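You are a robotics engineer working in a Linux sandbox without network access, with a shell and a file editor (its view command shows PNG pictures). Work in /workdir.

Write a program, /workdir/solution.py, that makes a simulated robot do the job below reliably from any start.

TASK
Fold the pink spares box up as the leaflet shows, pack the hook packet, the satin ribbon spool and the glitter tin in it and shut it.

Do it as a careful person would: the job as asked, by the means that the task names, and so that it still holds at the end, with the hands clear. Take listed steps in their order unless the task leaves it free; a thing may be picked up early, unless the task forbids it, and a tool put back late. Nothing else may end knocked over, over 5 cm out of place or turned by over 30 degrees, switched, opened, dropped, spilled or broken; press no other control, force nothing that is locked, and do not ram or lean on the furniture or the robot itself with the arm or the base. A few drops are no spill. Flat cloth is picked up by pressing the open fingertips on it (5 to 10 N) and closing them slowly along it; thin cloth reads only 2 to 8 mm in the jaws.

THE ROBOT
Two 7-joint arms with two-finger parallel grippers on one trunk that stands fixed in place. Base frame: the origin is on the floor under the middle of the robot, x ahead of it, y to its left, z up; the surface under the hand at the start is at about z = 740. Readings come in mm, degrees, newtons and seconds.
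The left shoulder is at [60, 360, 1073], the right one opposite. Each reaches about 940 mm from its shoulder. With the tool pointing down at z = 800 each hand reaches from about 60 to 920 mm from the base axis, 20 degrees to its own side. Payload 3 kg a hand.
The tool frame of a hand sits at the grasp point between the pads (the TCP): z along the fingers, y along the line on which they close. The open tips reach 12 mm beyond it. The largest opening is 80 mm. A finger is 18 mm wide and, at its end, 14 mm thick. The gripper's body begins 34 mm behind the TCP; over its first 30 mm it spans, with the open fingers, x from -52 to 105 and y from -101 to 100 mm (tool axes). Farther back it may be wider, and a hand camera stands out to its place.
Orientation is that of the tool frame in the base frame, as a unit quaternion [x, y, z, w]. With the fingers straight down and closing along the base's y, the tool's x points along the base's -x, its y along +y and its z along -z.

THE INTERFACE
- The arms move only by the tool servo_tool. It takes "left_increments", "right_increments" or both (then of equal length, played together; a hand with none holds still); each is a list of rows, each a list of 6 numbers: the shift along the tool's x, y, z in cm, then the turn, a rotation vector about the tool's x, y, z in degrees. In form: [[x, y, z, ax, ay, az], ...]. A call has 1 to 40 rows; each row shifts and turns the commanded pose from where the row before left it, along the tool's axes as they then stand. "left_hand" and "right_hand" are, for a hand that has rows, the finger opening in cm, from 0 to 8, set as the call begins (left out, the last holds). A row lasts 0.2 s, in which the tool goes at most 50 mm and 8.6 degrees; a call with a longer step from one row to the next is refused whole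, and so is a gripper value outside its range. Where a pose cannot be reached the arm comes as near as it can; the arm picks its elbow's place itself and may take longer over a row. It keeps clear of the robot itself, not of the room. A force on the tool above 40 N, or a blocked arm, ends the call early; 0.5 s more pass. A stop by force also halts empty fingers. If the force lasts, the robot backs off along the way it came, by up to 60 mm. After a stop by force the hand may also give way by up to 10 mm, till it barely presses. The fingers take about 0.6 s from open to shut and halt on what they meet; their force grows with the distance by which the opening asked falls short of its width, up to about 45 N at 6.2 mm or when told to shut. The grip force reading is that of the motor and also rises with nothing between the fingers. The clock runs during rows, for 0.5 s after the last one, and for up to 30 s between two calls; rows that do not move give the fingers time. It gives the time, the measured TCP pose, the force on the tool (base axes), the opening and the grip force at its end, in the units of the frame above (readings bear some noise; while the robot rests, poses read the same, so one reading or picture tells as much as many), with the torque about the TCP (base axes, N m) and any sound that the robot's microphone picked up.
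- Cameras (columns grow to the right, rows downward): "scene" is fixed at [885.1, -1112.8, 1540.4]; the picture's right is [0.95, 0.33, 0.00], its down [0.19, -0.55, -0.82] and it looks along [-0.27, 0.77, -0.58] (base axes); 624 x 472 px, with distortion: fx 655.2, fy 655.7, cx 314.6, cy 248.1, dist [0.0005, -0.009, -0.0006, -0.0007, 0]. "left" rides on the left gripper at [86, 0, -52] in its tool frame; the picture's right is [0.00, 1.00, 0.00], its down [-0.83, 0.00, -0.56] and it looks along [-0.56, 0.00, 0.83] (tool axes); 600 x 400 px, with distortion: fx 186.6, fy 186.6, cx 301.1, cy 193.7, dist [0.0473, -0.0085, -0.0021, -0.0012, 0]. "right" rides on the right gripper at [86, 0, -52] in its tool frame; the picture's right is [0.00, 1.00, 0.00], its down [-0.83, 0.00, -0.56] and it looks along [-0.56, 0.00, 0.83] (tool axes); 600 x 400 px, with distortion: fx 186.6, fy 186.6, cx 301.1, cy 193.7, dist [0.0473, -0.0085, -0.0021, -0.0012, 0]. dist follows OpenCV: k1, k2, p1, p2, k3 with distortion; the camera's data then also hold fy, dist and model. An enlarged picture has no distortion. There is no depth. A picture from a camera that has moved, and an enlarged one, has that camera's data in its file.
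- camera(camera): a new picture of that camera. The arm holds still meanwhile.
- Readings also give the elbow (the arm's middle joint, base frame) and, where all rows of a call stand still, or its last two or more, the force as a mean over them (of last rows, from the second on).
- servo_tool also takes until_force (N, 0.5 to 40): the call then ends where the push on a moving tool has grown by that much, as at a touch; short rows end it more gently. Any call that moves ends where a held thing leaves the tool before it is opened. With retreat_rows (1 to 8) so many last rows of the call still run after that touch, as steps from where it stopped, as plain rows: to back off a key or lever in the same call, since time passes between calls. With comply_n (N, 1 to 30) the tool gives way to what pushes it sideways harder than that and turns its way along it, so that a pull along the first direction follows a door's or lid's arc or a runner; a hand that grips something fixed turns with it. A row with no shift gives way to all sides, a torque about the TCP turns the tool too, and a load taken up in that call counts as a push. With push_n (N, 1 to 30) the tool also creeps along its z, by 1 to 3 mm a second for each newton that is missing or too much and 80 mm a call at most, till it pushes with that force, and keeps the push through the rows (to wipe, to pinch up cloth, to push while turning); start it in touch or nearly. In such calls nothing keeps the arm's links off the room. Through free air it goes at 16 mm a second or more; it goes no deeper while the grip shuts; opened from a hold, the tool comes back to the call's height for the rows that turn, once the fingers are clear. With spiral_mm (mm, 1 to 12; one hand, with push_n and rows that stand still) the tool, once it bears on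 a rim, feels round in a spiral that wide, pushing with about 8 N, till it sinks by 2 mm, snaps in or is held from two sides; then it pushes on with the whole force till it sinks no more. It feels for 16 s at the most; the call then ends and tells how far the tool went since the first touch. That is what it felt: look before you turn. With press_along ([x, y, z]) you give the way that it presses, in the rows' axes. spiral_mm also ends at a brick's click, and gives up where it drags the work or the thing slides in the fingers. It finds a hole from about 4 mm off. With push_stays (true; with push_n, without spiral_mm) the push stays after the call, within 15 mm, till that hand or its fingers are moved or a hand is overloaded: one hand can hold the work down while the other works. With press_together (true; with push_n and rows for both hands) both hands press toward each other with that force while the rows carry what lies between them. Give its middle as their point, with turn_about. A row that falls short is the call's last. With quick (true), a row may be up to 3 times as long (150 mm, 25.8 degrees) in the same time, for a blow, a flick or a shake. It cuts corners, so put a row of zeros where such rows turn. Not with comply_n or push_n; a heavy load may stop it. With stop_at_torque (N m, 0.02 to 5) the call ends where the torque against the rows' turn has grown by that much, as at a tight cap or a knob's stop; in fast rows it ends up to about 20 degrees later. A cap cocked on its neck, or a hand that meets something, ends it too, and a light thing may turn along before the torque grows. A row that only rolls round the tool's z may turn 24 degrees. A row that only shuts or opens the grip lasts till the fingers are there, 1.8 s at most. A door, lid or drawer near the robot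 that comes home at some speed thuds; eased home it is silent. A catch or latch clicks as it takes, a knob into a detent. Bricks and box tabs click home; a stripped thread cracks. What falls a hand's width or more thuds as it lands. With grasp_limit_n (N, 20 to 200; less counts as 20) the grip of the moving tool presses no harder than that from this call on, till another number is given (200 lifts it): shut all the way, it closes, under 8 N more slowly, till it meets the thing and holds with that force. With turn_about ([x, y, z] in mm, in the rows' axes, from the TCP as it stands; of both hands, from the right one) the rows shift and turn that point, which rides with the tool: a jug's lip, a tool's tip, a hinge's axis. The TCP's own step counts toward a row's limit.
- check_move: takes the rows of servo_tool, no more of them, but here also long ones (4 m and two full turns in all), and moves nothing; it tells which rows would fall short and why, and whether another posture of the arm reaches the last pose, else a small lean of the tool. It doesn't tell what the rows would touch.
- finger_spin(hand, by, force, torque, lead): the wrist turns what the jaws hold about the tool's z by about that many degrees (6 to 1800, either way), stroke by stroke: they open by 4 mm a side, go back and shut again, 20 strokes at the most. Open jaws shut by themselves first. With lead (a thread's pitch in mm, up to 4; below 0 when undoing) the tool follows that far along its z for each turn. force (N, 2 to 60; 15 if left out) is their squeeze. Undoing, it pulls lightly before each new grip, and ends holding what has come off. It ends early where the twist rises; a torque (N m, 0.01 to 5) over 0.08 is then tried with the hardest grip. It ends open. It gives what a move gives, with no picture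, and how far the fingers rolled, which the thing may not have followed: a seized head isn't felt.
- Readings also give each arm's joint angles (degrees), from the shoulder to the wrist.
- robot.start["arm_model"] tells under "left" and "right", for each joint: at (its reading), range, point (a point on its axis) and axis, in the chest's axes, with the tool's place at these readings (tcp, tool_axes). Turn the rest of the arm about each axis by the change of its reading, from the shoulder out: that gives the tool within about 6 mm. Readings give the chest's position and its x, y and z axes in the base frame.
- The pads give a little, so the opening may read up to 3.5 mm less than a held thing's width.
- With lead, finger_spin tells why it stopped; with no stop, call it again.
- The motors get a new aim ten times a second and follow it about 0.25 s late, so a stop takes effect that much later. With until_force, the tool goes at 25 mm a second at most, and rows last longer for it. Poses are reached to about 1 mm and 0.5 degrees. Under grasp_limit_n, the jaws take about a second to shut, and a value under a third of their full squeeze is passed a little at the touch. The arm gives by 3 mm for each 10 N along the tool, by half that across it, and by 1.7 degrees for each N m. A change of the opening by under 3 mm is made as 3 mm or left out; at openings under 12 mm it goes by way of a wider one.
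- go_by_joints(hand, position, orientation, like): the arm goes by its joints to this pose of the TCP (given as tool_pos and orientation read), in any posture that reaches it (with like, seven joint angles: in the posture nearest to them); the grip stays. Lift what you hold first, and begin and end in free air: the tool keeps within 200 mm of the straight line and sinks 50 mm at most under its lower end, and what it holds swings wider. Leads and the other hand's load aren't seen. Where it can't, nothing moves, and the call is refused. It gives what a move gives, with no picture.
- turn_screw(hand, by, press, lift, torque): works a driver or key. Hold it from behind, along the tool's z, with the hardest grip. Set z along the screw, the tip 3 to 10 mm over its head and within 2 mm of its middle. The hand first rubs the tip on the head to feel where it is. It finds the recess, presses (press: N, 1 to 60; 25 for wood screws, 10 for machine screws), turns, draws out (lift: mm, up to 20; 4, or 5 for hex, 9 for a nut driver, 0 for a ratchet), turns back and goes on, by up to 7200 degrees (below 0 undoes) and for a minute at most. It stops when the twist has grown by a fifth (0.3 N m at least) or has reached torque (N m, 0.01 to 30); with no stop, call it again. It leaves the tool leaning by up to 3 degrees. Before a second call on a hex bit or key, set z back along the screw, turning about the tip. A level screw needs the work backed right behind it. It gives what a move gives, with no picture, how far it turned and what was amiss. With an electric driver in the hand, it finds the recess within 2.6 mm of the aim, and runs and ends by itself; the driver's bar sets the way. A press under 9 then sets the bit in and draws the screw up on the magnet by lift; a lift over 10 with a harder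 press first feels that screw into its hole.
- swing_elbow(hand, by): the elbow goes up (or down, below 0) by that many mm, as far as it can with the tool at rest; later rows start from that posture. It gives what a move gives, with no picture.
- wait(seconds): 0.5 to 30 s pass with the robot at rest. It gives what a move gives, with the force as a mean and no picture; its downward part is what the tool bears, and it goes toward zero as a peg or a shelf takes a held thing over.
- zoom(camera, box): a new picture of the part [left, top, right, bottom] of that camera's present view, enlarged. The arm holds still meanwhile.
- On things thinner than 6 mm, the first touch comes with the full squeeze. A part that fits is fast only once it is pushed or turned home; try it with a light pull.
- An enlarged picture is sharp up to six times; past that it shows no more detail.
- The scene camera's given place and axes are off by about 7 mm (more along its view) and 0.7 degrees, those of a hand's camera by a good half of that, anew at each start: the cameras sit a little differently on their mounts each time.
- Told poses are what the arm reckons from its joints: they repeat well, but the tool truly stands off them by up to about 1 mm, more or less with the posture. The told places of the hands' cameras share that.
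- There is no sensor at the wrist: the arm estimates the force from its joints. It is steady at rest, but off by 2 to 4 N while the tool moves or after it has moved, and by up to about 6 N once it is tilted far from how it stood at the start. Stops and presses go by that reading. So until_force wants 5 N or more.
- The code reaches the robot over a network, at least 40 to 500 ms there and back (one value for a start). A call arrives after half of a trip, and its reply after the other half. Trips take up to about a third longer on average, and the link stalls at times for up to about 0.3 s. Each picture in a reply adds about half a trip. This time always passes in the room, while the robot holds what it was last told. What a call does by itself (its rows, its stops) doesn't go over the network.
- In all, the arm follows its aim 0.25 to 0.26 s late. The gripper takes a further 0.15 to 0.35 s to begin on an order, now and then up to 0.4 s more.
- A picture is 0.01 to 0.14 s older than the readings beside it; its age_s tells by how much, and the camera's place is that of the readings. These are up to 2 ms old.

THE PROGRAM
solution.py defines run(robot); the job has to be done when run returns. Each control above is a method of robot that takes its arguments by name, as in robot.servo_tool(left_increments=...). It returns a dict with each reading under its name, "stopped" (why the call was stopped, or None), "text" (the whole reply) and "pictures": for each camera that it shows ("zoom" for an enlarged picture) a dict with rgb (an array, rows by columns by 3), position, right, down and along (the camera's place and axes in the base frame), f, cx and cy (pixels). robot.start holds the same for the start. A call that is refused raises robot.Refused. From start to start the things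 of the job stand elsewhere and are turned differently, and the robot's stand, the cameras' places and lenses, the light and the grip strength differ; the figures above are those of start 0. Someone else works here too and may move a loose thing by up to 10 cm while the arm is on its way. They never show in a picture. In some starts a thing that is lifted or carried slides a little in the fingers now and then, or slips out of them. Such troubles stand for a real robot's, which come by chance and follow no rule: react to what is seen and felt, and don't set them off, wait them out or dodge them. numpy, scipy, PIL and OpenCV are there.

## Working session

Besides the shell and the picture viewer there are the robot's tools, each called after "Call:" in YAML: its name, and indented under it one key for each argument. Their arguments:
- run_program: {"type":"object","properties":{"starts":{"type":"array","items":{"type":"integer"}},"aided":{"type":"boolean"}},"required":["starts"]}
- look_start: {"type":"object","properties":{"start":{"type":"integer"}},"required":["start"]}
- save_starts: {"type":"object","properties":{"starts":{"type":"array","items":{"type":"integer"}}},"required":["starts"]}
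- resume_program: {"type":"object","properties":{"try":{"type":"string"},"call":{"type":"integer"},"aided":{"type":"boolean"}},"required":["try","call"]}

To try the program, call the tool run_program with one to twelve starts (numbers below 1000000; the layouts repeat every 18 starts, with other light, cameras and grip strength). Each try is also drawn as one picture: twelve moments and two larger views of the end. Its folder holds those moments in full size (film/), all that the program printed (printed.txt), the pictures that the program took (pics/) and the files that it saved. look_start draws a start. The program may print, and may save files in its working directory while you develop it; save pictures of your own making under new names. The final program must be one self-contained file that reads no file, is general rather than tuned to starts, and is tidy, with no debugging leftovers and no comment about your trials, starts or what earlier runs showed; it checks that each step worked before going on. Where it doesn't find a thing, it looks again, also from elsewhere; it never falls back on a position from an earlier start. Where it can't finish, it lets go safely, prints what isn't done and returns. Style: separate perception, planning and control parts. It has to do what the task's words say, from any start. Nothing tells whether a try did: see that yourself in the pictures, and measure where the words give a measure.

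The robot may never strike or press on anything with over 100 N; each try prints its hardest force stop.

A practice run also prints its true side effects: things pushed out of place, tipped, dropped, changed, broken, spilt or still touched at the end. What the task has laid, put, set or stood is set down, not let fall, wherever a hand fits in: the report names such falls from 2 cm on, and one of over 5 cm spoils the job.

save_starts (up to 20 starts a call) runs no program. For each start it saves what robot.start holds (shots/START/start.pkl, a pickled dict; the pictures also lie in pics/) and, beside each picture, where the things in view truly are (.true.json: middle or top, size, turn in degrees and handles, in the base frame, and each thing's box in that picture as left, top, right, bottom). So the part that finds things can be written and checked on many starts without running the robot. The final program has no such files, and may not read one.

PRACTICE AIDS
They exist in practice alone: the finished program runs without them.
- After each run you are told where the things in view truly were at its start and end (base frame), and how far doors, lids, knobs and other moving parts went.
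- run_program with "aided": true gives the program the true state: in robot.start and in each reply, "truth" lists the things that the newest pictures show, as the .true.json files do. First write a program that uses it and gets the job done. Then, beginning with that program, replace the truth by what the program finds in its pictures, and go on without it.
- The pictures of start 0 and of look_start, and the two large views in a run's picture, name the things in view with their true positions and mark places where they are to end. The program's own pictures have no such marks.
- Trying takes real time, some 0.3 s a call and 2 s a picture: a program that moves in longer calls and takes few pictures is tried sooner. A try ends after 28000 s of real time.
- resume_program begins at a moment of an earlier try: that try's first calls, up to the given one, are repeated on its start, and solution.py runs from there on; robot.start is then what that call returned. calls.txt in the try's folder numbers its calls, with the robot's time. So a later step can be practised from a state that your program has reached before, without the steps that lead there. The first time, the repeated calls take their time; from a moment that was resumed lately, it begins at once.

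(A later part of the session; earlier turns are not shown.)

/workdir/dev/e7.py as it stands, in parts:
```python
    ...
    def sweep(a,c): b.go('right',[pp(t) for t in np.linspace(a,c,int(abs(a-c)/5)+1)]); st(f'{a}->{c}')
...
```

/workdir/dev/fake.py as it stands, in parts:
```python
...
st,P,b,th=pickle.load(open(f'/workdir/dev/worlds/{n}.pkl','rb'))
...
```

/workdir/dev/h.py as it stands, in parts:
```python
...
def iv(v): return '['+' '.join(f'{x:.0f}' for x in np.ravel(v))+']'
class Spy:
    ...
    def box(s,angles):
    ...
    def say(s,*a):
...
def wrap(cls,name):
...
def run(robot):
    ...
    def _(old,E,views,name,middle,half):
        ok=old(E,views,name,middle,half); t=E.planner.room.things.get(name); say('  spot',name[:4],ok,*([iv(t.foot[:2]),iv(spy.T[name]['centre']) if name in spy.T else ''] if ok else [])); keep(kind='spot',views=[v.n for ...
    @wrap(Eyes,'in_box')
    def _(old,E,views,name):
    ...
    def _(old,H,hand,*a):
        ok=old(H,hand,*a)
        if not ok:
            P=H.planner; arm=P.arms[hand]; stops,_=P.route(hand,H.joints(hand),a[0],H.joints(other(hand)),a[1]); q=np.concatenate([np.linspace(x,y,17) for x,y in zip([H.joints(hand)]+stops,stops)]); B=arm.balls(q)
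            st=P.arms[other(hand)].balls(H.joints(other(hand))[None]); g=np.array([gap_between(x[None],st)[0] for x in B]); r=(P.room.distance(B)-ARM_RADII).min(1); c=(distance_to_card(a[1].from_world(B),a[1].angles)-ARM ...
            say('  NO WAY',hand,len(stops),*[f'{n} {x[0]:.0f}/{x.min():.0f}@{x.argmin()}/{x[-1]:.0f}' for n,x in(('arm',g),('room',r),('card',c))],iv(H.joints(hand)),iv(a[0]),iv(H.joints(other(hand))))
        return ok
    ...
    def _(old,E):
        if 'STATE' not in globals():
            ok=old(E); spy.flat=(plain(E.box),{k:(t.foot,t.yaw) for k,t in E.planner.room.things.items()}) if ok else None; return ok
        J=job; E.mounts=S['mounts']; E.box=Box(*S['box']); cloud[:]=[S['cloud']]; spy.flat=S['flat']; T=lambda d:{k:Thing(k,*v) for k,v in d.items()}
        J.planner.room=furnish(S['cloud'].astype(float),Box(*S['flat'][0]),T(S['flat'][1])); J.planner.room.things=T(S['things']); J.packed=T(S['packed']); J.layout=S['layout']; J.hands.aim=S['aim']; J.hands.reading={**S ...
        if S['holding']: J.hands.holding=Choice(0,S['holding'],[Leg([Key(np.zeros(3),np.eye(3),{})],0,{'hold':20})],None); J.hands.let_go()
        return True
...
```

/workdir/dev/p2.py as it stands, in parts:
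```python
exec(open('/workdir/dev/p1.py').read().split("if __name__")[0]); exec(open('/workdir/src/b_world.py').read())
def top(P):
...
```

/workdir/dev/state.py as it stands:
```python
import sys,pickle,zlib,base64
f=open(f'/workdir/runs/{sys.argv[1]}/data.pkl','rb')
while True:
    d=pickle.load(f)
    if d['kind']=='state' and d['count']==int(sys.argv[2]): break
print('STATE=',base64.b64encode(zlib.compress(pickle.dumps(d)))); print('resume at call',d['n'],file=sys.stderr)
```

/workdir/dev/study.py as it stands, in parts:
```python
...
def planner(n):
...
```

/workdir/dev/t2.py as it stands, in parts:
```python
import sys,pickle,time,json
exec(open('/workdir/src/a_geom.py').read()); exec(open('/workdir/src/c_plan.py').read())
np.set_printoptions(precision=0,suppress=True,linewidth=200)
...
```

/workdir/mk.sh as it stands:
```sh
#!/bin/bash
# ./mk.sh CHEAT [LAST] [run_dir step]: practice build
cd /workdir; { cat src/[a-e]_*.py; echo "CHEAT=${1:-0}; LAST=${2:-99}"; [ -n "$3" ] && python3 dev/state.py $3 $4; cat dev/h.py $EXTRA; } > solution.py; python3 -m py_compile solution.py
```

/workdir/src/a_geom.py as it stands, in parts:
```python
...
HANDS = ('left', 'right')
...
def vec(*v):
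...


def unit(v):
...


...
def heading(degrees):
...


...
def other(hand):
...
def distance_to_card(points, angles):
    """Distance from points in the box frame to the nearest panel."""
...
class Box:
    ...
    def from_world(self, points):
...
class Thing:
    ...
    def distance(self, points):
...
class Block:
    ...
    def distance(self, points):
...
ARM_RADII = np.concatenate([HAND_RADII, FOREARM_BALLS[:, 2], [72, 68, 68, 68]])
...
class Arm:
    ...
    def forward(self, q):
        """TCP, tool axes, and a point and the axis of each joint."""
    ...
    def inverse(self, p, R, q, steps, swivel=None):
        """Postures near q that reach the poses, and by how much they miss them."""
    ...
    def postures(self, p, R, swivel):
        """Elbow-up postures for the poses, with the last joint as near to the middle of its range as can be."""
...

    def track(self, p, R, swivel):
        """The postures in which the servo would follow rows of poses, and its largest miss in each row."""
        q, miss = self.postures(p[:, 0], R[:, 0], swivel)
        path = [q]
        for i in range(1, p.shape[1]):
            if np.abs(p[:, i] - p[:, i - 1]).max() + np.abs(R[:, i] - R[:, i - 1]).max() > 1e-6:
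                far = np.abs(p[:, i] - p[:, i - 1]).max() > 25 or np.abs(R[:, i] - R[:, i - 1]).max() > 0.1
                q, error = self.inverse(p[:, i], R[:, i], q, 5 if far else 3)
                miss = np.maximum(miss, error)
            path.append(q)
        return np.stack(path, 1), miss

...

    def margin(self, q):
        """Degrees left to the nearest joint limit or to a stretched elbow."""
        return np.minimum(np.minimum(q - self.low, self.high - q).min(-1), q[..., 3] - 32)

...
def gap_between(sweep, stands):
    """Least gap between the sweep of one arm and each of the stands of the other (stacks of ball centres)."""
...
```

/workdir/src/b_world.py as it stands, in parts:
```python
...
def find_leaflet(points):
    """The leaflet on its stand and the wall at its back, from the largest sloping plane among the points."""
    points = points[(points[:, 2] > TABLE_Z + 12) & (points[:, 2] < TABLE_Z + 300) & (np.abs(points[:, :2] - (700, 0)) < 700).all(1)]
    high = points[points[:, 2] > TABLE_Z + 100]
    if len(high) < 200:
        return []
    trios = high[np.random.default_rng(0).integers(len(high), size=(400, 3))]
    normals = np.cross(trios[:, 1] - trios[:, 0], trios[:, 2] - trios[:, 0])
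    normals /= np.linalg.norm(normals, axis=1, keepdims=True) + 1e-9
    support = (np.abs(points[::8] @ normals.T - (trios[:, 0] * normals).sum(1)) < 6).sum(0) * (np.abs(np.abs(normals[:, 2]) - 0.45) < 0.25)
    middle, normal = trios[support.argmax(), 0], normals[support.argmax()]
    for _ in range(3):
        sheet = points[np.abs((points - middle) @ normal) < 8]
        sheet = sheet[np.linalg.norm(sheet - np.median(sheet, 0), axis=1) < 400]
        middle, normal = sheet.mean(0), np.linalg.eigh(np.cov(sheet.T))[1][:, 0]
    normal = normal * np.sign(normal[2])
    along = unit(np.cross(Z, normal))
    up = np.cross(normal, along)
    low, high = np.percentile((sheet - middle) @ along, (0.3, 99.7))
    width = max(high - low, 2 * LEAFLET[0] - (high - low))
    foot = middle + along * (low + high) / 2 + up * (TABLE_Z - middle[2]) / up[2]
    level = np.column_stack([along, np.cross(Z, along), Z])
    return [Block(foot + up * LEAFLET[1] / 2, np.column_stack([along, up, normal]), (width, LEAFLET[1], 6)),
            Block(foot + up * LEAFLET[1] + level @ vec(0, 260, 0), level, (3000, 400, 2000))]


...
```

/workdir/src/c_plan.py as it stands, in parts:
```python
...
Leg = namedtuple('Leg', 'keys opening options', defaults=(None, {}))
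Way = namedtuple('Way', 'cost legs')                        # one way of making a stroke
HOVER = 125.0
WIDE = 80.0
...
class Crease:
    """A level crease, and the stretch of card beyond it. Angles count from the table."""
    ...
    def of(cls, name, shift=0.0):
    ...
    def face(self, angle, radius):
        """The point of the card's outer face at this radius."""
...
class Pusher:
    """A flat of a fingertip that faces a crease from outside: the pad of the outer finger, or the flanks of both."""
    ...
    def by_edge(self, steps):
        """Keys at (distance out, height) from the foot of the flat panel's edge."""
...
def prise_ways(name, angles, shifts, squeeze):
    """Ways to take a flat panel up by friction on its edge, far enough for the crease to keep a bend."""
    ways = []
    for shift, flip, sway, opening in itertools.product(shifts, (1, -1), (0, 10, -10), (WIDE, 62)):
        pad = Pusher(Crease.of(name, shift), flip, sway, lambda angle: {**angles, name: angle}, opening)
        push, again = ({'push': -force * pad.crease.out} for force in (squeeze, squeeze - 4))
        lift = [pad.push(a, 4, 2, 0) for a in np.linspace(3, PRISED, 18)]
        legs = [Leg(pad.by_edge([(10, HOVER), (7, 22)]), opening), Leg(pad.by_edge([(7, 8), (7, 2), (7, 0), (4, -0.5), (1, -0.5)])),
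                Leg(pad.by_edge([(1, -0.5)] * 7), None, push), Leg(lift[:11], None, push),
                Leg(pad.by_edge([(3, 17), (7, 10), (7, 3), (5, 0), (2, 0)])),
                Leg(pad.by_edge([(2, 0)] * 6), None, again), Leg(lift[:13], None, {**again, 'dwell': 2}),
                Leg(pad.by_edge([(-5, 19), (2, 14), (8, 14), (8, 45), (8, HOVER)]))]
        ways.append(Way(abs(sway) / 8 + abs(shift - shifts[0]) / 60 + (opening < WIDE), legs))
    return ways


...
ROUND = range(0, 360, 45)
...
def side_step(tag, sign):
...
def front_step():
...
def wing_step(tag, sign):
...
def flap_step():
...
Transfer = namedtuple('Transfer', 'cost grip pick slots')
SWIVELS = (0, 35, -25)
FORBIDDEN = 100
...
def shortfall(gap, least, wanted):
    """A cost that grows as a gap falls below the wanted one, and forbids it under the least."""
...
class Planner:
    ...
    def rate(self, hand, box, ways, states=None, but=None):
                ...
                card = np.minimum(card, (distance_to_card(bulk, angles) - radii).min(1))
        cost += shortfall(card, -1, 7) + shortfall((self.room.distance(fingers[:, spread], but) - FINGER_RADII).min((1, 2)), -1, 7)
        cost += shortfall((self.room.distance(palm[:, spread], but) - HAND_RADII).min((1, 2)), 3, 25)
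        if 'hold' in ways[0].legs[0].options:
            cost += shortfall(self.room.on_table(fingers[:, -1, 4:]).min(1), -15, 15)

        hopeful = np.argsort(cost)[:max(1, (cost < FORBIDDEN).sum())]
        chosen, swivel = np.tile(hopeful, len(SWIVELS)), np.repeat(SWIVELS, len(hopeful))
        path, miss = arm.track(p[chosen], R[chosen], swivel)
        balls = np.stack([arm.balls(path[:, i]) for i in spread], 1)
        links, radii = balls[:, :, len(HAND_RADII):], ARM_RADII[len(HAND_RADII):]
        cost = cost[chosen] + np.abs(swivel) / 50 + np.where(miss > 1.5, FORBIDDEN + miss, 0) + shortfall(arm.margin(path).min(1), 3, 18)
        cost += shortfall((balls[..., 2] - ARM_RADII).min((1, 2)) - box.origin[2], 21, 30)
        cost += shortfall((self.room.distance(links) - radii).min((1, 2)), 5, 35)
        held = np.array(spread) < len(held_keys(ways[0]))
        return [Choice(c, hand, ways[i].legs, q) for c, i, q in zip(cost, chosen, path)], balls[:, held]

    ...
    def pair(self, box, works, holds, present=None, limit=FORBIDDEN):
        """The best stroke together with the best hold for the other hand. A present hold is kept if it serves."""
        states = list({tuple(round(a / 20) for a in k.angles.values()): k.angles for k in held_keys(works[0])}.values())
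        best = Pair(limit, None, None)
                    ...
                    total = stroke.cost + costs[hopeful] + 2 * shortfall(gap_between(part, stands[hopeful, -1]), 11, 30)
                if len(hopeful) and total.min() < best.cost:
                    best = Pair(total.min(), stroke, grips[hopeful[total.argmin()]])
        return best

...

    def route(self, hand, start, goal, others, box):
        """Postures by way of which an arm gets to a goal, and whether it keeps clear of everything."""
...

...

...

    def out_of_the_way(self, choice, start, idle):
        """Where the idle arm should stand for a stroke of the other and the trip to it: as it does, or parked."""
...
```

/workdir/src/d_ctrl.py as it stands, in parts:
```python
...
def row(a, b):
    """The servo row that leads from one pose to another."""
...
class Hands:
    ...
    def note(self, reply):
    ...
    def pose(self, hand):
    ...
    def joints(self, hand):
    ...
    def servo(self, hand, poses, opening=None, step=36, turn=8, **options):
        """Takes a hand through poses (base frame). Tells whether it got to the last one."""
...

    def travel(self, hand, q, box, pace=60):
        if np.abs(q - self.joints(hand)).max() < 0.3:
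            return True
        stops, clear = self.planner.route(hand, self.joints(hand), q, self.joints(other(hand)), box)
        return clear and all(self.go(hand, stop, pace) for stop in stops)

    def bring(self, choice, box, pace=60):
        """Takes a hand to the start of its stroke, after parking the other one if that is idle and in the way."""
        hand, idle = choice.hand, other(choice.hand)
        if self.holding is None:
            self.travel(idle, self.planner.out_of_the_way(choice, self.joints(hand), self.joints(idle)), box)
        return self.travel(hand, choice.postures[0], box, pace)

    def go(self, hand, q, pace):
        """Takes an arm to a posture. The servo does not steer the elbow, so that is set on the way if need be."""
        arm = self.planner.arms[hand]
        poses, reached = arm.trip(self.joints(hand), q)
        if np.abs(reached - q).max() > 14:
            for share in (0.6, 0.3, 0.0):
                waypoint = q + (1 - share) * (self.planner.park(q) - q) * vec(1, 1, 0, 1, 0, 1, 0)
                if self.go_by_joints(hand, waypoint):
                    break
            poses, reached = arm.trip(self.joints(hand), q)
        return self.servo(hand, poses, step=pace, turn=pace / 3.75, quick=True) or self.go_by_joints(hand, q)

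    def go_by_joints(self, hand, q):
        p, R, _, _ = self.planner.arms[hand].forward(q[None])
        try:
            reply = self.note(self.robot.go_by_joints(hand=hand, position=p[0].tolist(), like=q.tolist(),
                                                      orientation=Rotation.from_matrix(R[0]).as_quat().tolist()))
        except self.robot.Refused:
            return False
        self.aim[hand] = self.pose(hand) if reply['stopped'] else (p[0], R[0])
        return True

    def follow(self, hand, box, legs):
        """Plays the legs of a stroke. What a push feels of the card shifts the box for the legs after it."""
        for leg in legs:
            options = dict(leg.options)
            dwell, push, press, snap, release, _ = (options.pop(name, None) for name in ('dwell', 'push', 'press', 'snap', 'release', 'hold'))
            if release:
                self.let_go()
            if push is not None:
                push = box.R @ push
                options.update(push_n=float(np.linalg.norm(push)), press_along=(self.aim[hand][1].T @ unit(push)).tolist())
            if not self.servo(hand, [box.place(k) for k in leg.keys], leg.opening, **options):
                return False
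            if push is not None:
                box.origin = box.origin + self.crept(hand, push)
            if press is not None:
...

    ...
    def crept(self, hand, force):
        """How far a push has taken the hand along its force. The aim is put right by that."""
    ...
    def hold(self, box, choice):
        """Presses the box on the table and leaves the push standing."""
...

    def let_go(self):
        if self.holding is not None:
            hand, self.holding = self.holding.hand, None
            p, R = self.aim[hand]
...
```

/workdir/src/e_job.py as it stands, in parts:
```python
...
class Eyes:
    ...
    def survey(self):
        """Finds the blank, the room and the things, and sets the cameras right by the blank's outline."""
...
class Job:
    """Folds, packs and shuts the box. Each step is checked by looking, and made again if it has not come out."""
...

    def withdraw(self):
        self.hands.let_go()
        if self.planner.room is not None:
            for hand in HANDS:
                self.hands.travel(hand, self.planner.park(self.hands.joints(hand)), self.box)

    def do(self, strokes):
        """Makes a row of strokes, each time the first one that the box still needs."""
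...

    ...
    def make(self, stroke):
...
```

```bash
cd /workdir && cp src/c_plan.py dev/c_plan_v6.py && cp src/d_ctrl.py dev/d_ctrl_v6.py && python3 - <<'EOF'
import re
def sub(path,old,new):
    s=open(path).read(); assert s.count(old)==1,(path,s.count(old),old[:60]); open(path,'w').write(s.replace(old,new))
def between(path,a,b,new):
    s=open(path).read(); i=s.index(a); j=s.index(b,i); open(path,'w').write(s[:i]+new+s[j:])
g='src/a_geom.py'
between(g,'    def track(self, p, R, swivel):','    def margin(self, q):','''    def track(self, p, R, q):
        """The postures in which the servo would follow rows of poses from postures q, and its largest miss in each row."""
        path, miss = [q], np.zeros(len(q))
        for i in range(1, p.shape[1]):
            if np.abs(p[:, i] - p[:, i - 1]).max() + np.abs(R[:, i] - R[:, i - 1]).max() > 1e-6:
                far = np.abs(p[:, i] - p[:, i - 1]).max() > 25 or np.abs(R[:, i] - R[:, i - 1]).max() > 0.1
                q, error = self.inverse(p[:, i], R[:, i], q, 5 if far else 3)
                miss = np.maximum(miss, error)
            path.append(q)
        return np.stack(path, 1), miss

    def spread(self, stops, count=None):
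        """Postures along straight lines from stop to stop, closer together toward both ends."""
        stops = np.array(stops)
        steps = np.maximum(np.abs(np.diff(stops, axis=0)).max(1) / 12, np.linalg.norm(np.diff(self.forward(stops)[0], axis=0), axis=1) / 40)
        marks = np.append(0, np.cumsum(steps + 1e-6))
        share = np.linspace(0, 1, count or int(marks[-1]) + 3)
        share = share / 2 + (1 - np.cos(np.pi * share)) / 4
        return np.column_stack([np.interp(share * marks[-1], marks, joint) for joint in stops.T])

''')
c='src/c_plan.py'
sub(c,'''        path, miss = arm.track(p[chosen], R[chosen], swivel)
''','''        q, first_miss = arm.postures(p[chosen, 0], R[chosen, 0], swivel)
        path, miss = arm.track(p[chosen], R[chosen], q)
        miss = np.maximum(miss, first_miss)
''')
between(c,'    def route(self, hand, start, goal, others, box):','    def out_of_the_way','''    def clearance(self, hand, q, others, box):
        """For a table of postures, how far the arm is from the other one, the room and the card."""
        arm, flat = self.arms[hand], q.reshape(-1, 7)
        p, R, _, _ = arm.forward(flat)
        balls = arm.balls(flat)
        tips = p[:, None] + np.outer((-1, 0, 1), 40 * Y) @ R.transpose(0, 2, 1)
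        bulk, radii = np.concatenate([tips, balls], 1), np.concatenate([[22] * 3, ARM_RADII])
        gaps = np.minimum(self.room.distance(bulk), bulk[..., 2] - box.origin[2]) - radii
        low = bulk[..., 2] < box.origin[2] + 320
        gaps[low] = np.minimum(gaps[low], distance_to_card(box.from_world(bulk[low]), box.angles) + 10 - np.broadcast_to(radii, low.shape)[low])
        return np.minimum(gaps.min(1), gap_between(self.arms[other(hand)].balls(others[None]), balls)).reshape(q.shape[:-1])

    def detours(self, hand, start, goal):
        """Groups of rows of stops between two postures, the simplest first."""
        arm = self.arms[hand]

        def shifted(q, shift):
            p, R, _, _ = arm.forward(q[None])
            return arm.inverse(p + shift + 50 * unit(arm.shoulder - p[0]), R, q[None], 8)[0][0]

        def rolled_like(q, model):
            return np.append(q[:6], model[6])

        yield [[]]
        up, down = shifted(start, 110 * Z), shifted(goal, 110 * Z)
        yield [[up], [down], [up, down], [rolled_like(down, start), down], [up, rolled_like(up, goal)], [self.park(start)]] + [
            before + [self.park(start, outward), self.park(goal, outward)] + after
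            for outward in (0, 30) for before in ([], [up]) for after in ([], [down])]
        for height in (40, 160):
            shifts = [130 * heading(angle) + height * Z for angle in ROUND]
            ups, downs = ([[shifted(q, shift)] for shift in shifts] for q in (start, goal))
            parks = [self.park(start, 15), self.park(goal, 15)]
            yield ups + downs + [before + after for before, after in zip(ups, downs)] + [before + parks + after for before, after in zip(ups, downs)]

    def route(self, hand, start, goal, others, box):
        """A clear way for an arm to a posture, or None. The servo does not steer the elbow, so that may have to be set on the way."""
        arm, count = self.arms[hand], 30
        enough = min(self.clearance(hand, np.array([start, goal]), others, box).min(), 30) - 2
        best, widest = None, min(enough, 4) - 1
        for group in self.detours(hand, start, goal):
            lines = np.array([arm.spread([start, *stops, goal], count) for stops in group])
            p, R = (part.reshape(lines.shape[:2] + part.shape[1:]) for part in arm.forward(lines.reshape(-1, 7))[:2])
            (onward, miss), (backward, back_miss) = arm.track(p, R, lines[:, 0]), arm.track(p[:, ::-1], R[:, ::-1], lines[:, -1])
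            backward = backward[:, ::-1]
            before, after, amid = self.clearance(hand, np.array([onward, backward, (onward + backward) / 2]), others, box)
            roomy = np.min([before, after, amid], 0) - 25
            switched = np.min([np.minimum.accumulate(before, 1), np.minimum.accumulate(after[:, ::-1], 1)[:, ::-1], roomy], 0)
            drift = np.linalg.norm(arm.balls(onward[:, -1]) - arm.balls(goal[None]), axis=-1).max(1)
            plain = (drift < 14) & (np.abs(onward[:, -1] - goal).max(1) < 12)
            for i in np.nonzero(np.maximum(miss, back_miss) < 4)[0]:
                at = np.argmax(np.minimum(switched[i], enough) + np.minimum(roomy[i], 150) / 100)
                gap = before[i].min() if plain[i] else switched[i, at]
                if gap > widest + 1:
                    best, widest = Route(lines[i], None, None) if plain[i] else Route(lines[i, :at + 1], backward[i, at], lines[i, at:]), gap
                if widest >= enough:
                    return best
        return best

''')
sub(c,"SWIVELS = ","Route = namedtuple('Route', 'first elbow rest')             # poses (given as postures), the posture to take after them, more poses\nSWIVELS = ")
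sub(c,'''                if len(hopeful) and total.min() < best.cost:
''','''                if any('release' in leg.options for leg in stroke.legs):
                    total += 2 * shortfall(np.minimum(*(gap_between(sweep[-1:], stands[hopeful, i]) for i in (0, 1))), 11, 30)
                if len(hopeful) and total.min() < best.cost:
''')
sub('src/b_world.py','vec(0, 260, 0)','vec(0, 204, 0)')
d='src/d_ctrl.py'
between(d,'    def travel(self, hand, q, box, pace=60):','    def follow(self, hand, box, legs):','''    def travel(self, hand, q, box, pace=60):
        """Takes an arm to a posture by a clear way. Tells whether it got there."""
        arm = self.planner.arms[hand]
        if np.abs(q - self.joints(hand)).max() < 0.3:
            return True
        for _ in range(2):
            route = self.planner.route(hand, self.joints(hand), q, self.joints(other(hand)), box)
            if route is None:
                return False
            if self.glide(hand, route.first, pace) and (route.elbow is None or self.set_elbow(hand, route.elbow) and self.glide(hand, route.rest, pace)):
                if np.linalg.norm(arm.balls(self.joints(hand)[None]) - arm.balls(q[None]), axis=-1).max() < 28:
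                    return True
        return False

    def glide(self, hand, line, pace):
        """Takes a hand through the poses of a row of postures."""
        arm = self.planner.arms[hand]
        return len(line) < 2 or self.servo(hand, list(zip(*arm.forward(arm.spread(line)[1:])[:2])), step=pace, turn=pace / 3.75, quick=True)

    def set_elbow(self, hand, q):
        p, R = self.aim[hand]
        try:
            reply = self.note(self.robot.go_by_joints(hand=hand, position=p.tolist(), orientation=Rotation.from_matrix(R).as_quat().tolist(), like=q.tolist()))
        except self.robot.Refused:
            return False
        if reply['stopped']:
            self.aim[hand] = self.pose(hand)
        return not reply['stopped'] and np.abs(self.joints(hand) - q).max() < 15

    def park(self, hand, box):
        q = self.planner.park(self.joints(hand))
        return np.abs(q - self.joints(hand))[[1, 3]].max() < 12 or self.travel(hand, q, box)

    def bring(self, choice, box, pace=60):
        """Takes a hand to the start of its stroke, after moving the other one if that is idle and in the way."""
        hand, idle = choice.hand, other(choice.hand)
        if self.holding is None:
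            aside = self.planner.out_of_the_way(choice, self.joints(hand), self.joints(idle))
            if not (self.travel(idle, aside, box) or self.park(hand, box) and self.travel(idle, aside, box)):
                return False
        return self.travel(hand, choice.postures[0], box, pace)

''')
sub(d,'''            if release:
                self.let_go()
''','''            if release:
                self.lift_holder()
''')
sub(d,'''            if push is not None:
                box.origin = box.origin + self.crept(hand, push)
''','''            if push is not None:
                shift = self.crept(hand, push)
                if all(k is leg.keys[0] for k in leg.keys):
                    box.origin = box.origin + shift
                    if np.linalg.norm(shift) > 14:
                        return False
''')
sub(d,'''    def let_go(self):
        if self.holding is not None:
''','''    def let_go(self, box):
        """Ends a hold. The working hand leaves first, since it may be in the holder's way."""
        if self.holding is not None:
            self.park(other(self.holding.hand), box)
            self.lift_holder()

    def lift_holder(self):
        if self.holding is not None:
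''')
e='src/e_job.py'
s=open(e).read().replace('self.hands.let_go()','self.hands.let_go(self.box)'); open(e,'w').write(s)
between(e,'    def withdraw(self):','    def do(self','''    def withdraw(self):
        self.hands.let_go(self.box)
        if self.planner.room is not None:
            for hand in HANDS + HANDS[:1]:
                self.hands.park(hand, self.box)

''')
sub(c,"Leg(pad.by_edge([(1, -0.5)] * 7)","Leg(pad.by_edge([(1, -0.5)]) * 7")
sub(c,"Leg(pad.by_edge([(2, 0)] * 6)","Leg(pad.by_edge([(2, 0)]) * 6")
h='dev/h.py'
between(h,"            P=H.planner; arm=P.arms[hand]; stops","        return ok\n    @wrap(Planner,'better_place')","""            P=H.planner; say('  NO WAY',hand,iv(P.clearance(hand,np.array([H.joints(hand),a[0]]),H.joints(other(hand)),a[1])),iv(H.joints(hand)),iv(a[0]),iv(H.joints(other(hand))))
""")
sub(h,"J.hands.let_go()","J.hands.let_go(J.box)")
EOF
cat dev/fake.py | head -70
```

```text
"""kinematic stand-in for smoke tests of the control flow: python3 dev/fake.py N (needs dev/worlds/N.pkl)"""
import sys,pickle,json,os,numpy as np
os.makedirs(f'/tmp/fk{sys.argv[1]}',exist_ok=True); os.chdir(f'/tmp/fk{sys.argv[1]}'); [open(f,'w') for f in('log.txt','calls.log','data.pkl')]
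G={}; exec(compile(open('/workdir/solution.py').read(),'solution.py','exec'),G); Rot=G['Rotation']; n=sys.argv[1]
st,P,b,th=pickle.load(open(f'/workdir/dev/worlds/{n}.pkl','rb'))
class Fake:
    class Refused(Exception): pass
    def __init__(s):
        s.start={**st,'pictures':pickle.load(open(f'/workdir/shots/{n}/start.pkl','rb'))['pictures']}
        s.A={h:G['Arm'](s.start,h) for h in('left','right')}; s.q={h:s.A[h].zero.copy() for h in s.A}; s.t=0; s.cmd={h:s.fk(h) for h in s.A}; s.w={h:80. for h in s.A}; s.grip=0
    def fk(s,h): p,R,_,_=s.A[h].forward(s.q[h][None]); return p[0],R[0]
    def rep(s,**k):
        r={k:v for k,v in s.start.items() if k not in('pictures','arm_model')}; r.update(time=s.t,text='click',stopped=None,**k)
        for h in s.A: p,R=s.fk(h); r.update({h+'_tool_pos':p.tolist(),h+'_orientation':Rot.from_matrix(R).as_quat().tolist(),h+'_joint angles':s.q[h].tolist(),h+'_grip_width':s.w[h]})
        return r
    def servo_tool(s,**k):
        json.dumps(k)
        for h in s.A:
            rows=k.get(h+'_increments')
            if not rows: continue
            assert len(rows)<=40
            if h+'_hand' in k: assert 0<=k[h+'_hand']<=8; s.w[h]=k[h+'_hand']*10 or (s.w[h]-(20 if s.w[h] in(80,58,70,61) else 11) if k.get('grasp_limit_n')==24 else 0)
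            for r in np.array(rows):
                assert np.linalg.norm(r[:3])<=5*(3 if k.get('quick') else 1) and np.linalg.norm(r[3:])<=8.6*(3 if k.get('quick') else 1),r
                p,R=s.cmd[h]; s.cmd[h]=(p+R@r[:3]*10,R@Rot.from_rotvec(r[3:],degrees=True).as_matrix())
                q,e=s.A[h].inverse(s.cmd[h][0][None],s.cmd[h][1][None],s.q[h][None],5); s.q[h]=q[0]; s.t+=.2
                if e[0]>2: s.cmd[h]=s.fk(h); return s.rep(**{h+' hand out of reach':str(q.round())})
        s.t+=.7; return s.rep()
    def go_by_joints(s,hand,position,orientation,like):
        s.t+=2+np.abs(np.array(like)-s.q[hand]).max()/50; s.q[hand]=np.array(like); s.cmd[hand]=s.fk(hand); return s.rep()
    def wait(s,seconds): s.t+=seconds; return s.rep()
    def camera(s,camera): return s.rep(pictures=s.start['pictures'])
G['GIVE']*=0; box=G['Box'](*b)
G.update(follow_box=lambda v,b,c:b,search_box=lambda *a:box,fit_box=lambda v,b,*a,**k:(b,),mismatch=lambda v,b:0,stereo_points=lambda v:0,confirmed=lambda c:P,
  find_thing=lambda v,name,m,half,cell,free:(G['Thing'](name,*th[name]),1))
G['Eyes'].in_box=lambda E,v,name:E.robot.transfer.slots[0][1]
f=Fake(); G['run'](f); print(open('log.txt').read())
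```

```bash
cd /workdir && cat > dev/x_prise.py <<'EOF'

def trial_ways(name, angles, shifts, kind, squeeze, peak, rows):
    ways=[]
    for shift, flip in itertools.product(shifts, (1, -1)):
        opening,tilt=(0,0.3) if kind=='flank' else (WIDE,2.9)
        pad = Pusher(Crease.of(name, shift), flip, 0, lambda angle: {**angles, name: angle}, opening); c=pad.crease; edge=c.face(0,c.length)
        E=lambda steps:[pad.at(edge+o*c.out+h*Z,tilt,0) for o,h in steps]
        push={'push':-squeeze*c.out}; lift=[pad.push(a,tilt,1.5,0) for a in np.linspace(0,peak,rows+1)[1:]]
        legs=[Leg(E([(10,HOVER),(7,22)]),opening),Leg(E([(7,8),(7,2),(7,0),(4,-.5),(1,-.5)])),Leg(E([(1,-.5)])*7,None,push),Leg(lift,None,push),Leg(E([(-5,25),(2,20),(8,20),(8,45),(8,HOVER)]))]
        ways.append(Way(abs(shift-shifts[0])/60,legs))
    return ways
def xrun(J):
    J.eyes.survey(); odd=J.box.origin[1]>0
    k=['flank','pad'][::1 if odd else -1]
    T=[(side_step('+',1)[0],k[0],11,32,6),(side_step('-',-1)[0],k[1],11,32,6),(front_step()[0],k[0],16,50,14),(wing_step('+',1)[0],k[0],12,36,6),(wing_step('-',-1)[0],k[1],12,36,6),(flap_step()[0],k[1],13,36,6)]
    for s,kind,sq,peak,rows in T:
        J.planner.failures.clear()
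        J.make(s._replace(what=s.what+' '+kind,ways=partial(trial_ways,s.crease,shifts=s.ways.keywords['shifts'],kind=kind,squeeze=sq,peak=peak,rows=rows),least=-9))
Job.run=xrun
EOF
./mk.sh 1 && export OMP_NUM_THREADS=1 OPENBLAS_NUM_THREADS=1 && (timeout 500 python3 dev/fake.py 1 > /tmp/f1.txt 2>&1 & timeout 500 python3 dev/fake.py 13 > /tmp/f13.txt 2>&1; wait; grep -vE "see|ok [lr]|PRISE|FOLD|TURN|spot" /tmp/f1.txt /tmp/f13.txt | cut -c1-200)
```

```text
/tmp/f1.txt:#14 7s room 8 off -1.0 [541 84 68] h[822 255] s[522 282] g[732 210] 3
/tmp/f1.txt:#45 68s room 16 off -1.0 [541 84 68] h[822 255] s[522 282] g[732 210] 3
/tmp/f1.txt:#110 196s MOVE [15 -26] 0 1s
/tmp/f1.txt:#192 354s LIFT THE FRONT WALL
/tmp/f1.txt:#204 370s ROLL THE INNER WALL IN
/tmp/f1.txt:#320 577s MOVE [-0 -100] 0 33s
/tmp/f1.txt:#405 739s LIFT THE BACK WALL
/tmp/f1.txt:#426 774s STAND THE BACK WALL UP
/tmp/f1.txt:#440 806s PICK hook packet
/tmp/f1.txt:#446 813s    ('left', Grip(across=1, lean=0)) cost 3 38.0
/tmp/f1.txt:#453 821s   in box hook [34 20] 
/tmp/f1.txt:#453 821s PICK satin ribbon spool
/tmp/f1.txt:#460 831s    ('left', Grip(across=0, lean=0)) cost 1 50.0
/tmp/f1.txt:#469 844s   in box sati [-22 -24] 
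/tmp/f1.txt:#469 844s PICK glitter tin
/tmp/f1.txt:#477 855s    ('left', Grip(across=0, lean=0)) cost 2 41.0
/tmp/f1.txt:#486 866s   in box glit [-31 30] 
/tmp/f1.txt:#486 866s SHUT THE LID
/tmp/f1.txt:#507 903s DONE 
/tmp/f1.txt:#511 913s end real 76
/tmp/f1.txt:
/tmp/f13.txt:#14 7s room 8 off -1.0 [622 -193 51] h[783 -81] s[732 0] g[864 -117] 3
/tmp/f13.txt:#40 55s room 15 off -1.0 [622 -193 51] h[783 -81] s[732 0] g[864 -117] 3
/tmp/f13.txt:#181 328s LIFT THE FRONT WALL
/tmp/f13.txt:#193 345s ROLL THE INNER WALL IN
/tmp/f13.txt:#395 717s LIFT THE BACK WALL
/tmp/f13.txt:#416 751s STAND THE BACK WALL UP
/tmp/f13.txt:#428 777s PICK hook packet
/tmp/f13.txt:#436 788s    ('right', Grip(across=0, lean=0)) cost 1 60.0
/tmp/f13.txt:#444 798s   in box hook [-12 31] 
/tmp/f13.txt:#444 798s PICK satin ribbon spool
/tmp/f13.txt:#452 809s    ('right', Grip(across=0, lean=0)) cost 1 50.0
/tmp/f13.txt:#461 820s   in box sati [-24 -21] 
/tmp/f13.txt:#461 820s PICK glitter tin
/tmp/f13.txt:#469 834s    ('right', Grip(across=0, lean=-21)) cost 4 41.0
/tmp/f13.txt:#478 848s   in box glit [47 -2] 
/tmp/f13.txt:#478 848s MOVE [26 15] 18 17s
/tmp/f13.txt:#486 856s SHUT THE LID
/tmp/f13.txt:#507 894s DONE 
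/tmp/f13.txt:#511 904s end real 60
/tmp/f13.txt:
```

```bash
cd /workdir && EXTRA=dev/x_prise.py ./mk.sh 1; tail -3 solution.py
```

```text
        J.planner.failures.clear()
        J.make(s._replace(what=s.what+' '+kind,ways=partial(trial_ways,s.crease,shifts=s.ways.keywords['shifts'],kind=kind,squeeze=sq,peak=peak,rows=rows),least=-9))
Job.run=xrun
```

Call:
run_program:
  starts: [1,3]
  aided: true

```text
start 1: the program ran to its end; ended at 206 s after 106 calls; force stops 0; side effects: none; picture: runs/060_start1/film.png
truly, at the start (base frame, mm): pink spares box middle [542.0, 85.0, 741.0], turned 68.0 degrees; hook packet middle [822.0, 257.0, 749.0], turned 169.0 degrees; pink spares box inside top [540.0, 85.0, 743.0], turned 68.0 degrees; satin ribbon spool middle [524.0, 282.0, 749.0], turned 26.0 degrees; glitter tin middle [732.0, 210.0, 749.0], turned 6.0 degrees; box leaflet middle [590.0, 434.0, 873.0], turned 0.0 degrees; pink spares box left side middle [500.0, -20.0, 741.0], turned to -0.0 degrees (shut 90.0, open 0.0); pink spares box left front ear middle [586.0, -54.0, 741.0], turned to -0.0 degrees (shut 90.0, open 0.0); pink spares box left back ear middle [415.0, 15.0, 741.0], turned to 0.0 degrees (shut 90.0, open 0.0); pink spares box front wall middle [627.0, 50.0, 741.0], turned to -0.0 degrees (shut 90.0, open 0.0); pink spares box wall top middle [654.0, 39.0, 741.0], turned to -0.0 degrees (shut 90.0, open 0.0); pink spares box inner wall middle [680.0, 29.0, 741.0], turned to -0.0 degrees (shut 90.0, open 0.0); pink spares box back wall middle [456.0, 119.0, 741.0], turned to -0.0 degrees (shut 90.0, open 0.0); pink spares box left lid wing middle [335.0, 59.0, 741.0], turned to 0.0 degrees (shut 90.0,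 open 0.0); pink spares box lid middle [375.0, 151.0, 741.0], turned to -0.0 degrees (shut 90.0, open 0.0); pink spares box right side middle [583.0, 189.0, 741.0], turned to -0.0 degrees (shut 90.0, open 0.0)
truly, at the end (base frame, mm): pink spares box middle [537.0, 85.0, 741.0], turned 67.0 degrees; hook packet middle [822.0, 257.0, 749.0], turned 169.0 degrees; pink spares box inside top [536.0, 86.0, 743.0], turned 67.0 degrees; satin ribbon spool middle [524.0, 282.0, 749.0], turned 26.0 degrees; glitter tin middle [732.0, 210.0, 749.0], turned 6.0 degrees; box leaflet middle [590.0, 434.0, 873.0], turned 0.0 degrees; pink spares box right lid wing middle [408.0, 248.0, 742.0], turned to 0.2 degrees (shut 90.0, open 0.0); pink spares box right back ear middle [496.0, 224.0, 742.0], turned to 0.1 degrees (shut 90.0, open 0.0); pink spares box lid middle [372.0, 154.0, 742.0], turned to -0.0 degrees (shut 90.0, open 0.0); pink spares box right side middle [580.0, 189.0, 742.0], turned to 0.8 degrees (shut 90.0, open 0.0); pink spares box back wall middle [452.0, 120.0, 742.0], turned to 0.0 degrees (shut 90.0, open 0.0); pink spares box lid flap middle [296.0, 185.0, 742.0], turned to 0.0 degrees (shut 90.0, open 0.0); pink spares box left lid wing middle [330.0, 62.0, 742.0], turned to 0.0 degrees (shut 90.0, open 0.0); pink spares box right front ear middle [666.0, 153.0, 742.0], turned to -0.0 degrees (shut 90.0, open 0.0); pink spares box left front ear middle [580.0, -54.0, 745.0], turned to -0.0 degrees (shut 90.0, open 0.0); pink spares box left back ear middle [410.0, 17.0, 745.0], turned to 0.1 degrees (shut 90.0, open 0.0)
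truly, parts that move: pink spares box left side turns from 90 (shut) to 0 (open) degrees: -0 at the start, -0 to 27.5 on the way, 7.7 at the end; pink spares box left front ear turns from 90 (shut) to 0 (open) degrees: -0 at the start, -0 to -0 on the way, -0 at the end; pink spares box left back ear turns from 90 (shut) to 0 (open) degrees: 0 at the start, 0 to 0.1 on the way, 0.1 at the end; pink spares box front wall turns from 90 (shut) to 0 (open) degrees: -0 at the start, -0 to 0.3 on the way, 0.3 at the end; pink spares box wall top turns from 90 (shut) to 0 (open) degrees: -0 at the start, -0 to 1.3 on the way, 1.3 at the end; pink spares box inner wall turns from 90 (shut) to 0 (open) degrees: -0 at the start, -0 to 1.4 on the way, 1.3 at the end; pink spares box back wall turns from 90 (shut) to 0 (open) degrees: -0 at the start, -0 to 0.1 on the way, 0 at the end; pink spares box left lid wing turns from 90 (shut) to 0 (open) degrees: 0 at the start, 0 to 0 on the way, 0 at the end

start 3: the program ran to its end; ended at 270 s after 164 calls; force stops 1, the hardest at 40 N; side effects: none; picture: runs/060_start3/film.png
truly, at the start (base frame, mm): pink spares box middle [546.0, -200.0, 741.0], turned 51.0 degrees; hook packet middle [607.0, -2.0, 749.0], turned 135.0 degrees; pink spares box inside top [545.0, -199.0, 743.0], turned 51.0 degrees; satin ribbon spool middle [805.0, -209.0, 749.0], turned -39.0 degrees; glitter tin middle [714.0, -92.0, 749.0], turned 47.0 degrees; box leaflet middle [759.0, 66.0, 873.0], turned -45.0 degrees; pink spares box left side middle [476.0, -288.0, 741.0], turned to -0.0 degrees (shut 90.0, open 0.0); pink spares box right lid wing middle [467.0, -8.0, 741.0], turned to 0.0 degrees (shut 90.0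, open 0.0); pink spares box left back ear middle [405.0, -231.0, 741.0], turned to 0.0 degrees (shut 90.0, open 0.0); pink spares box left front ear middle [549.0, -346.0, 741.0], turned to -0.0 degrees (shut 90.0, open 0.0); pink spares box right back ear middle [544.0, -55.0, 741.0], turned to 0.0 degrees (shut 90.0, open 0.0); pink spares box back wall middle [474.0, -143.0, 741.0], turned to -0.0 degrees (shut 90.0, open 0.0); pink spares box front wall middle [618.0, -258.0, 741.0], turned to -0.0 degrees (shut 90.0, open 0.0); pink spares box left lid wing middle [341.0, -165.0, 741.0], turned to 0.0 degrees (shut 90.0, open 0.0); pink spares box wall top middle [641.0, -276.0, 741.0], turned to -0.0 degrees (shut 90.0, open 0.0); pink spares box lid middle [406.0, -88.0, 741.0], turned to -0.0 degrees (shut 90.0, open 0.0)
truly, at the end (base frame, mm): pink spares box middle [543.0, -202.0, 742.0], turned 50.0 degrees; hook packet middle [607.0, -2.0, 749.0], turned 135.0 degrees; pink spares box inside top [542.0, -201.0, 743.0], turned 50.0 degrees; satin ribbon spool middle [805.0, -209.0, 749.0], turned -39.0 degrees; glitter tin middle [714.0, -92.0, 749.0], turned 47.0 degrees; pink spares box left side middle [472.0, -288.0, 742.0], turned to 0.9 degrees (shut 90.0, open 0.0); pink spares box left back ear middle [401.0, -230.0, 742.0], turned to 0.1 degrees (shut 90.0, open 0.0); pink spares box left front ear middle [543.0, -347.0, 742.0], turned to -0.0 degrees (shut 90.0, open 0.0); pink spares box back wall middle [472.0, -143.0, 742.0], turned to -0.0 degrees (shut 90.0, open 0.0); pink spares box left lid wing middle [339.0, -164.0, 742.0], turned to 0.9 degrees (shut 90.0, open 0.0); pink spares box front wall middle [615.0, -260.0, 742.0], turned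 to 0.0 degrees (shut 90.0, open 0.0); pink spares box wall top middle [637.0, -279.0, 742.0], turned to -0.1 degrees (shut 90.0, open 0.0); pink spares box inner wall middle [659.0, -297.0, 744.0], turned to 4.8 degrees (shut 90.0, open 0.0); pink spares box lid middle [405.0, -88.0, 742.0], turned to 0.0 degrees (shut 90.0, open 0.0); pink spares box right side middle [615.0, -115.0, 746.0], turned to 9.2 degrees (shut 90.0, open 0.0); pink spares box right back ear middle [544.0, -57.0, 746.0], turned to 0.0 degrees (shut 90.0, open 0.0)
truly, parts that move: pink spares box left side turns from 90 (shut) to 0 (open) degrees: -0 at the start, -0 to 1.1 on the way, 0.9 at the end; pink spares box right lid wing turns from 90 (shut) to 0 (open) degrees: 0 at the start, 0 to 0.4 on the way, 0.4 at the end; pink spares box left back ear turns from 90 (shut) to 0 (open) degrees: 0 at the start, 0 to 0.1 on the way, 0.1 at the end; pink spares box left front ear turns from 90 (shut) to 0 (open) degrees: -0 at the start, -0 to -0 on the way, -0 at the end; pink spares box right back ear turns from 90 (shut) to 0 (open) degrees: 0 at the start, 0 to 0 on the way, 0 at the end; pink spares box back wall turns from 90 (shut) to 0 (open) degrees: -0 at the start, -0.1 to 0.2 on the way, -0 at the end; pink spares box front wall turns from 90 (shut) to 0 (open) degrees: -0 at the start, -0 to 0.5 on the way, 0 at the end; pink spares box left lid wing turns from 90 (shut) to 0 (open) degrees: 0 at the start, 0 to 0.9 on the way, 0.9 at the end
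```

```bash
cd /workdir && for s in 1 3; do echo == $s; awk '/PRISE/{print;f=1} /NO WAY|FAILED|!/{print} f&&/ se . 7 /&&/\[-?[0-9]+ -?[0-9]+ [0-9][0-9]\]/{print;getline;print;f=0}' runs/060_start$s/calls.log | cut -c1-140; done
```

```text
== 1
#45 79s PRISE UP THE SIDE+ FLANK
57 114s se l 7 [143 0 12] F [11 -1 3] w0  | [542 85 68] 
58 116s se l 6 [126 0 38] F [1 -1 -0] w0  | [542 85 68] 
#61 119s PRISE UP THE SIDE- PAD
77 151s se r 7 [-96 42 14] F [-10 1 6] w80  | [540 84 68] 
78 153s se r 6 [-89 43 38] F [-9 0 -1] w80  | [541 85 68] s-=28
#81 155s PRISE UP THE INNER FLANK
86 167s se l 7 [51 103 140] F [0 0 2] w56  | [539 85 68] s-=8
88 170s se l 8 [52 104 15] F [1 -2 7] w80  | [539 85 68] s-=8
#100 192s PRISE UP THE WING+ FLANK
#104 201s PRISE UP THE WING- PAD
#104 201s PRISE UP THE FLAP PAD
== 3
#46 67s PRISE UP THE SIDE+ PAD
58 101s se l 7 [97 -42 14] F [11 -4 2] w80  | [546 -201 51] 
59 103s se l 6 [90 -42 41] F [8 -4 1] w80  | [546 -202 51] s+=31
#62 105s PRISE UP THE SIDE- FLANK
63 108s se l 7 [162 52 301] F [-1 -1 -0] w80  | [546 -202 51] s+=9
64 110s go l 0 [166 51 301] F [-0 -2 -0] w80  | [546 -202 51] s+=9
#85 142s PRISE UP THE INNER PAD
86 145s se r 7 [-149 20 347] F [-2 -0 -0] w0  | [547 -203 51] s+=9
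87 147s se l 6 [54 6 124] F [1 -1 -1] w56  | [544 -200 51] s+=9
#102 170s PRISE UP THE WING+ PAD
#104 176s PRISE UP THE WING- FLANK
120 206s se l 7 [-131 208 12] F [-11 -0 1] w0  | [543 -199 51] s+=9
121 207s se l 6 [-110 207 36] F [-1 -1 1] w0  | [543 -198 50] s+=9
#124 209s PRISE UP THE FLAP FLANK
129 222s se r 7 [-36 143 140] F [-1 1 0] w50  | [542 -199 51] s+=9
130 224s go r 0 [-35 143 140] F [-1 -1 -1] w50  | [542 -199 51] s+=9
#132 226s   NO WAY right [118 118] [-24 -1 57 153 3 28 -65] [-2 -1 35 153 1 27 -63] [9 -30 -1 146 -0 64 -60]
#136 232s   NO WAY right [118 118] [-22 -1 55 153 2 28 -90] [-2 -1 35 153 1 27 -108] [9 -30 -1 146 -0 64 -60]
#150 250s ! l stopped in row 3 (left hand): F at 40 N 
```

```bash
cd /workdir && sed -n '/^#85 142s/,/^#104/p;/^#124 209s/,$p' runs/060_start3/calls.log | cut -c1-130 | grep -v "^#.*step"
```

```text
#85 142s   see lr moved 1 off 1.9 fit 0.01 s- 1/1
#85 142s PRISE UP THE INNER PAD
86 145s se r 7 [-149 20 347] F [-2 -0 -0] w0  | [547 -203 51] s+=9
87 147s se l 6 [54 6 124] F [1 -1 -1] w56  | [544 -200 51] s+=9
88 150s se l 14 [52 104 140] F [0 -2 -0] w56  | [544 -200 51] s+=9
89 152s go l 0 [52 104 140] F [-0 -2 1] w56  | [544 -200 51] s+=9
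#90 152s   see l moved 8 off 2.6 fit 0.01
91 154s se l 8 [52 104 15] F [-0 -1 1] w80  | [544 -200 51] s+=9
92 155s se l 4 [52 103 15] F [1 9 28] w80  | [545 -201 51] s+=9
93 157s se l 3 [52 103 15] F [0 -1 25] w80  | [545 -201 51] s+=9
94 159s se r 9 [-1 -143 139] F [-2 -0 -1] w0  | [545 -201 51] s+=9
#95 159s   see r moved 6 off 2.7 fit 0.01
96 161s se r 4 [-1 -140 37] F [-2 0 0] w80  | [545 -201 51] s+=9
97 162s se r 5 [-2 -134 15] F [-3 -2 2] w80  | [545 -201 51] s+=9
98 164s se r 7 [-2 -130 16] F [-3 -15 -0] w80  | [544 -201 51] s+=9
99 168s se r 14 [-1 -107 49] F [-1 -2 -1] w80  | [544 -201 51] inner=5 s+=9
100 170s se r 7 [-2 -137 140] F [-2 -1 -2] w80  | [544 -201 51] inner=5 s+=9
#100 170s   ok r cost 0 hold [52 104] [10 -0 0]
#102 170s   see lr moved 2 off 3.1 fit 0.03 inner 4/5
#102 170s PRISE UP THE WING+ PAD
103 173s se r 9 [-149 14 347] F [-2 -1 -1] w80  | [544 -201 51] s+=9
104 176s se l 6 [53 112 127] F [-0 -1 0] w80  | [543 -200 51] s+=9
#104 176s PRISE UP THE WING- FLANK
#124 209s   see lr moved 4 off 1.4 fit 0.01 w- 2/1
#124 209s PRISE UP THE FLAP FLANK
125 215s se l 16 [204 345 337] F [1 -1 1] w0  | [543 -198 51] s+=9
126 216s go l 0 [205 345 337] F [-1 -0 0] w0  | [543 -198 51] s+=9
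127 218s se l 5 [323 404 347] F [-1 -1 1] w0  | [543 -198 51] s+=9
128 220s se r 6 [99 152 116] F [-2 0 0] w50  | [542 -199 51] s+=9
129 222s se r 7 [-36 143 140] F [-1 1 0] w50  | [542 -199 51] s+=9
130 224s go r 0 [-35 143 140] F [-1 -1 -1] w50  | [542 -199 51] s+=9
131 225s se r 2 [-35 143 140] F [-1 -1 -1] w50  | [542 -199 51] s+=9
132 226s go r 0 [-35 143 140] F [-1 -1 -1] w50  | [542 -199 51] s+=9
#132 226s   NO WAY right [118 118] [-24 -1 57 153 3 28 -65] [-2 -1 35 153 1 27 -63] [9 -30 -1 146 -0 64 -60]
133 228s se r 3 [-35 143 140] F [-0 -1 -2] w50  | [542 -199 51] s+=9
134 229s go r 0 [-35 143 140] F [-0 -1 -2] w50  | [542 -199 51] s+=9
135 230s se r 2 [-34 143 140] F [-2 -0 -1] w50  | [542 -199 51] s+=9
136 232s go r 0 [-34 143 140] F [-2 -1 -1] w50  | [542 -199 51] s+=9
#136 232s   NO WAY right [118 118] [-22 -1 55 153 2 28 -90] [-2 -1 35 153 1 27 -108] [9 -30 -1 146 -0 64 -60]
137 233s se r 3 [-17 144 143] F [-3 0 -0] w50  | [542 -199 51] s+=9
138 235s go r 0 [-17 144 143] F [-2 2 -0] w50  | [542 -199 51] s+=9
139 236s se r 3 [-1 143 140] F [-2 -1 2] w50  | [542 -199 51] s+=9
141 238s se r 8 [0 142 16] F [-2 0 1] w50  | [542 -199 51] s+=9
142 240s se r 4 [-0 143 15] F [-10 2 27] w50  | [542 -199 51] s+=9
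143 241s se r 3 [-0 143 15] F [-7 1 28] w50  | [542 -199 51] s+=9
144 243s se l 6 [190 306 239] F [-0 -1 1] w0  | [542 -199 51] s+=9
145 244s go l 0 [191 305 239] F [0 -1 1] w0  | [542 -199 51] s+=9
146 246s se l 6 [34 302 137] F [-0 -1 1] w0  | [542 -199 51] s+=9
148 248s se l 4 [34 299 35] F [-1 -1 0] w0  | [542 -199 51] s+=9
149 249s se l 5 [35 294 12] F [-0 2 4] w0  | [542 -199 51] s+=9
150 250s se l 7 [35 289 12] F [0 -1 1] w10 stopped in row 3 (left hand): F at 40 N  | [543 -200 51] s+=9
#150 250s ! l stopped in row 3 (left hand): F at 40 N 
151 252s se r 4 [1 141 15] F [-9 0 28] w50  | [543 -200 51] s+=9
152 253s se r 3 [1 141 15] F [-7 1 28] w50  | [543 -200 51] s+=9
153 255s se l 8 [34 287 12] F [1 13 7] w0  | [544 -201 51] s+=9
154 257s se l 6 [34 265 36] F [0 -1 -0] w0  | [544 -202 50] s+=9
155 258s se l 7 [34 295 138] F [-1 -1 0] w0  | [544 -202 50] s+=9
#155 258s   ok l cost 1 hold [0 143] [-7 -7 0]
#157 258s   see lr moved 4 off 2.6 fit 0.02 flap 1/1
#157 258s DONE s+=9
158 261s se l 7 [207 313 250] F [-1 -1 0] w0  | [544 -202 50] s+=9
159 262s go l 0 [207 310 250] F [-1 -1 0] w0  | [544 -202 50] s+=9
160 264s se l 6 [325 402 347] F [-1 -1 1] w0  | [544 -202 50] s+=9
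161 266s se r 6 [-3 144 132] F [-1 -1 -0] w50  | [543 -202 50] s+=9
162 267s se r 4 [-44 66 200] F [-3 1 -0] w50  | [543 -202 50] s+=9
163 269s go r 0 [-45 66 200] F [-2 0 0] w50  | [543 -202 50] s+=9
164 270s se r 6 [-148 12 346] F [1 -1 0] w50  | [543 -202 50] inner=5 s+=9
#164 270s end real 449
```

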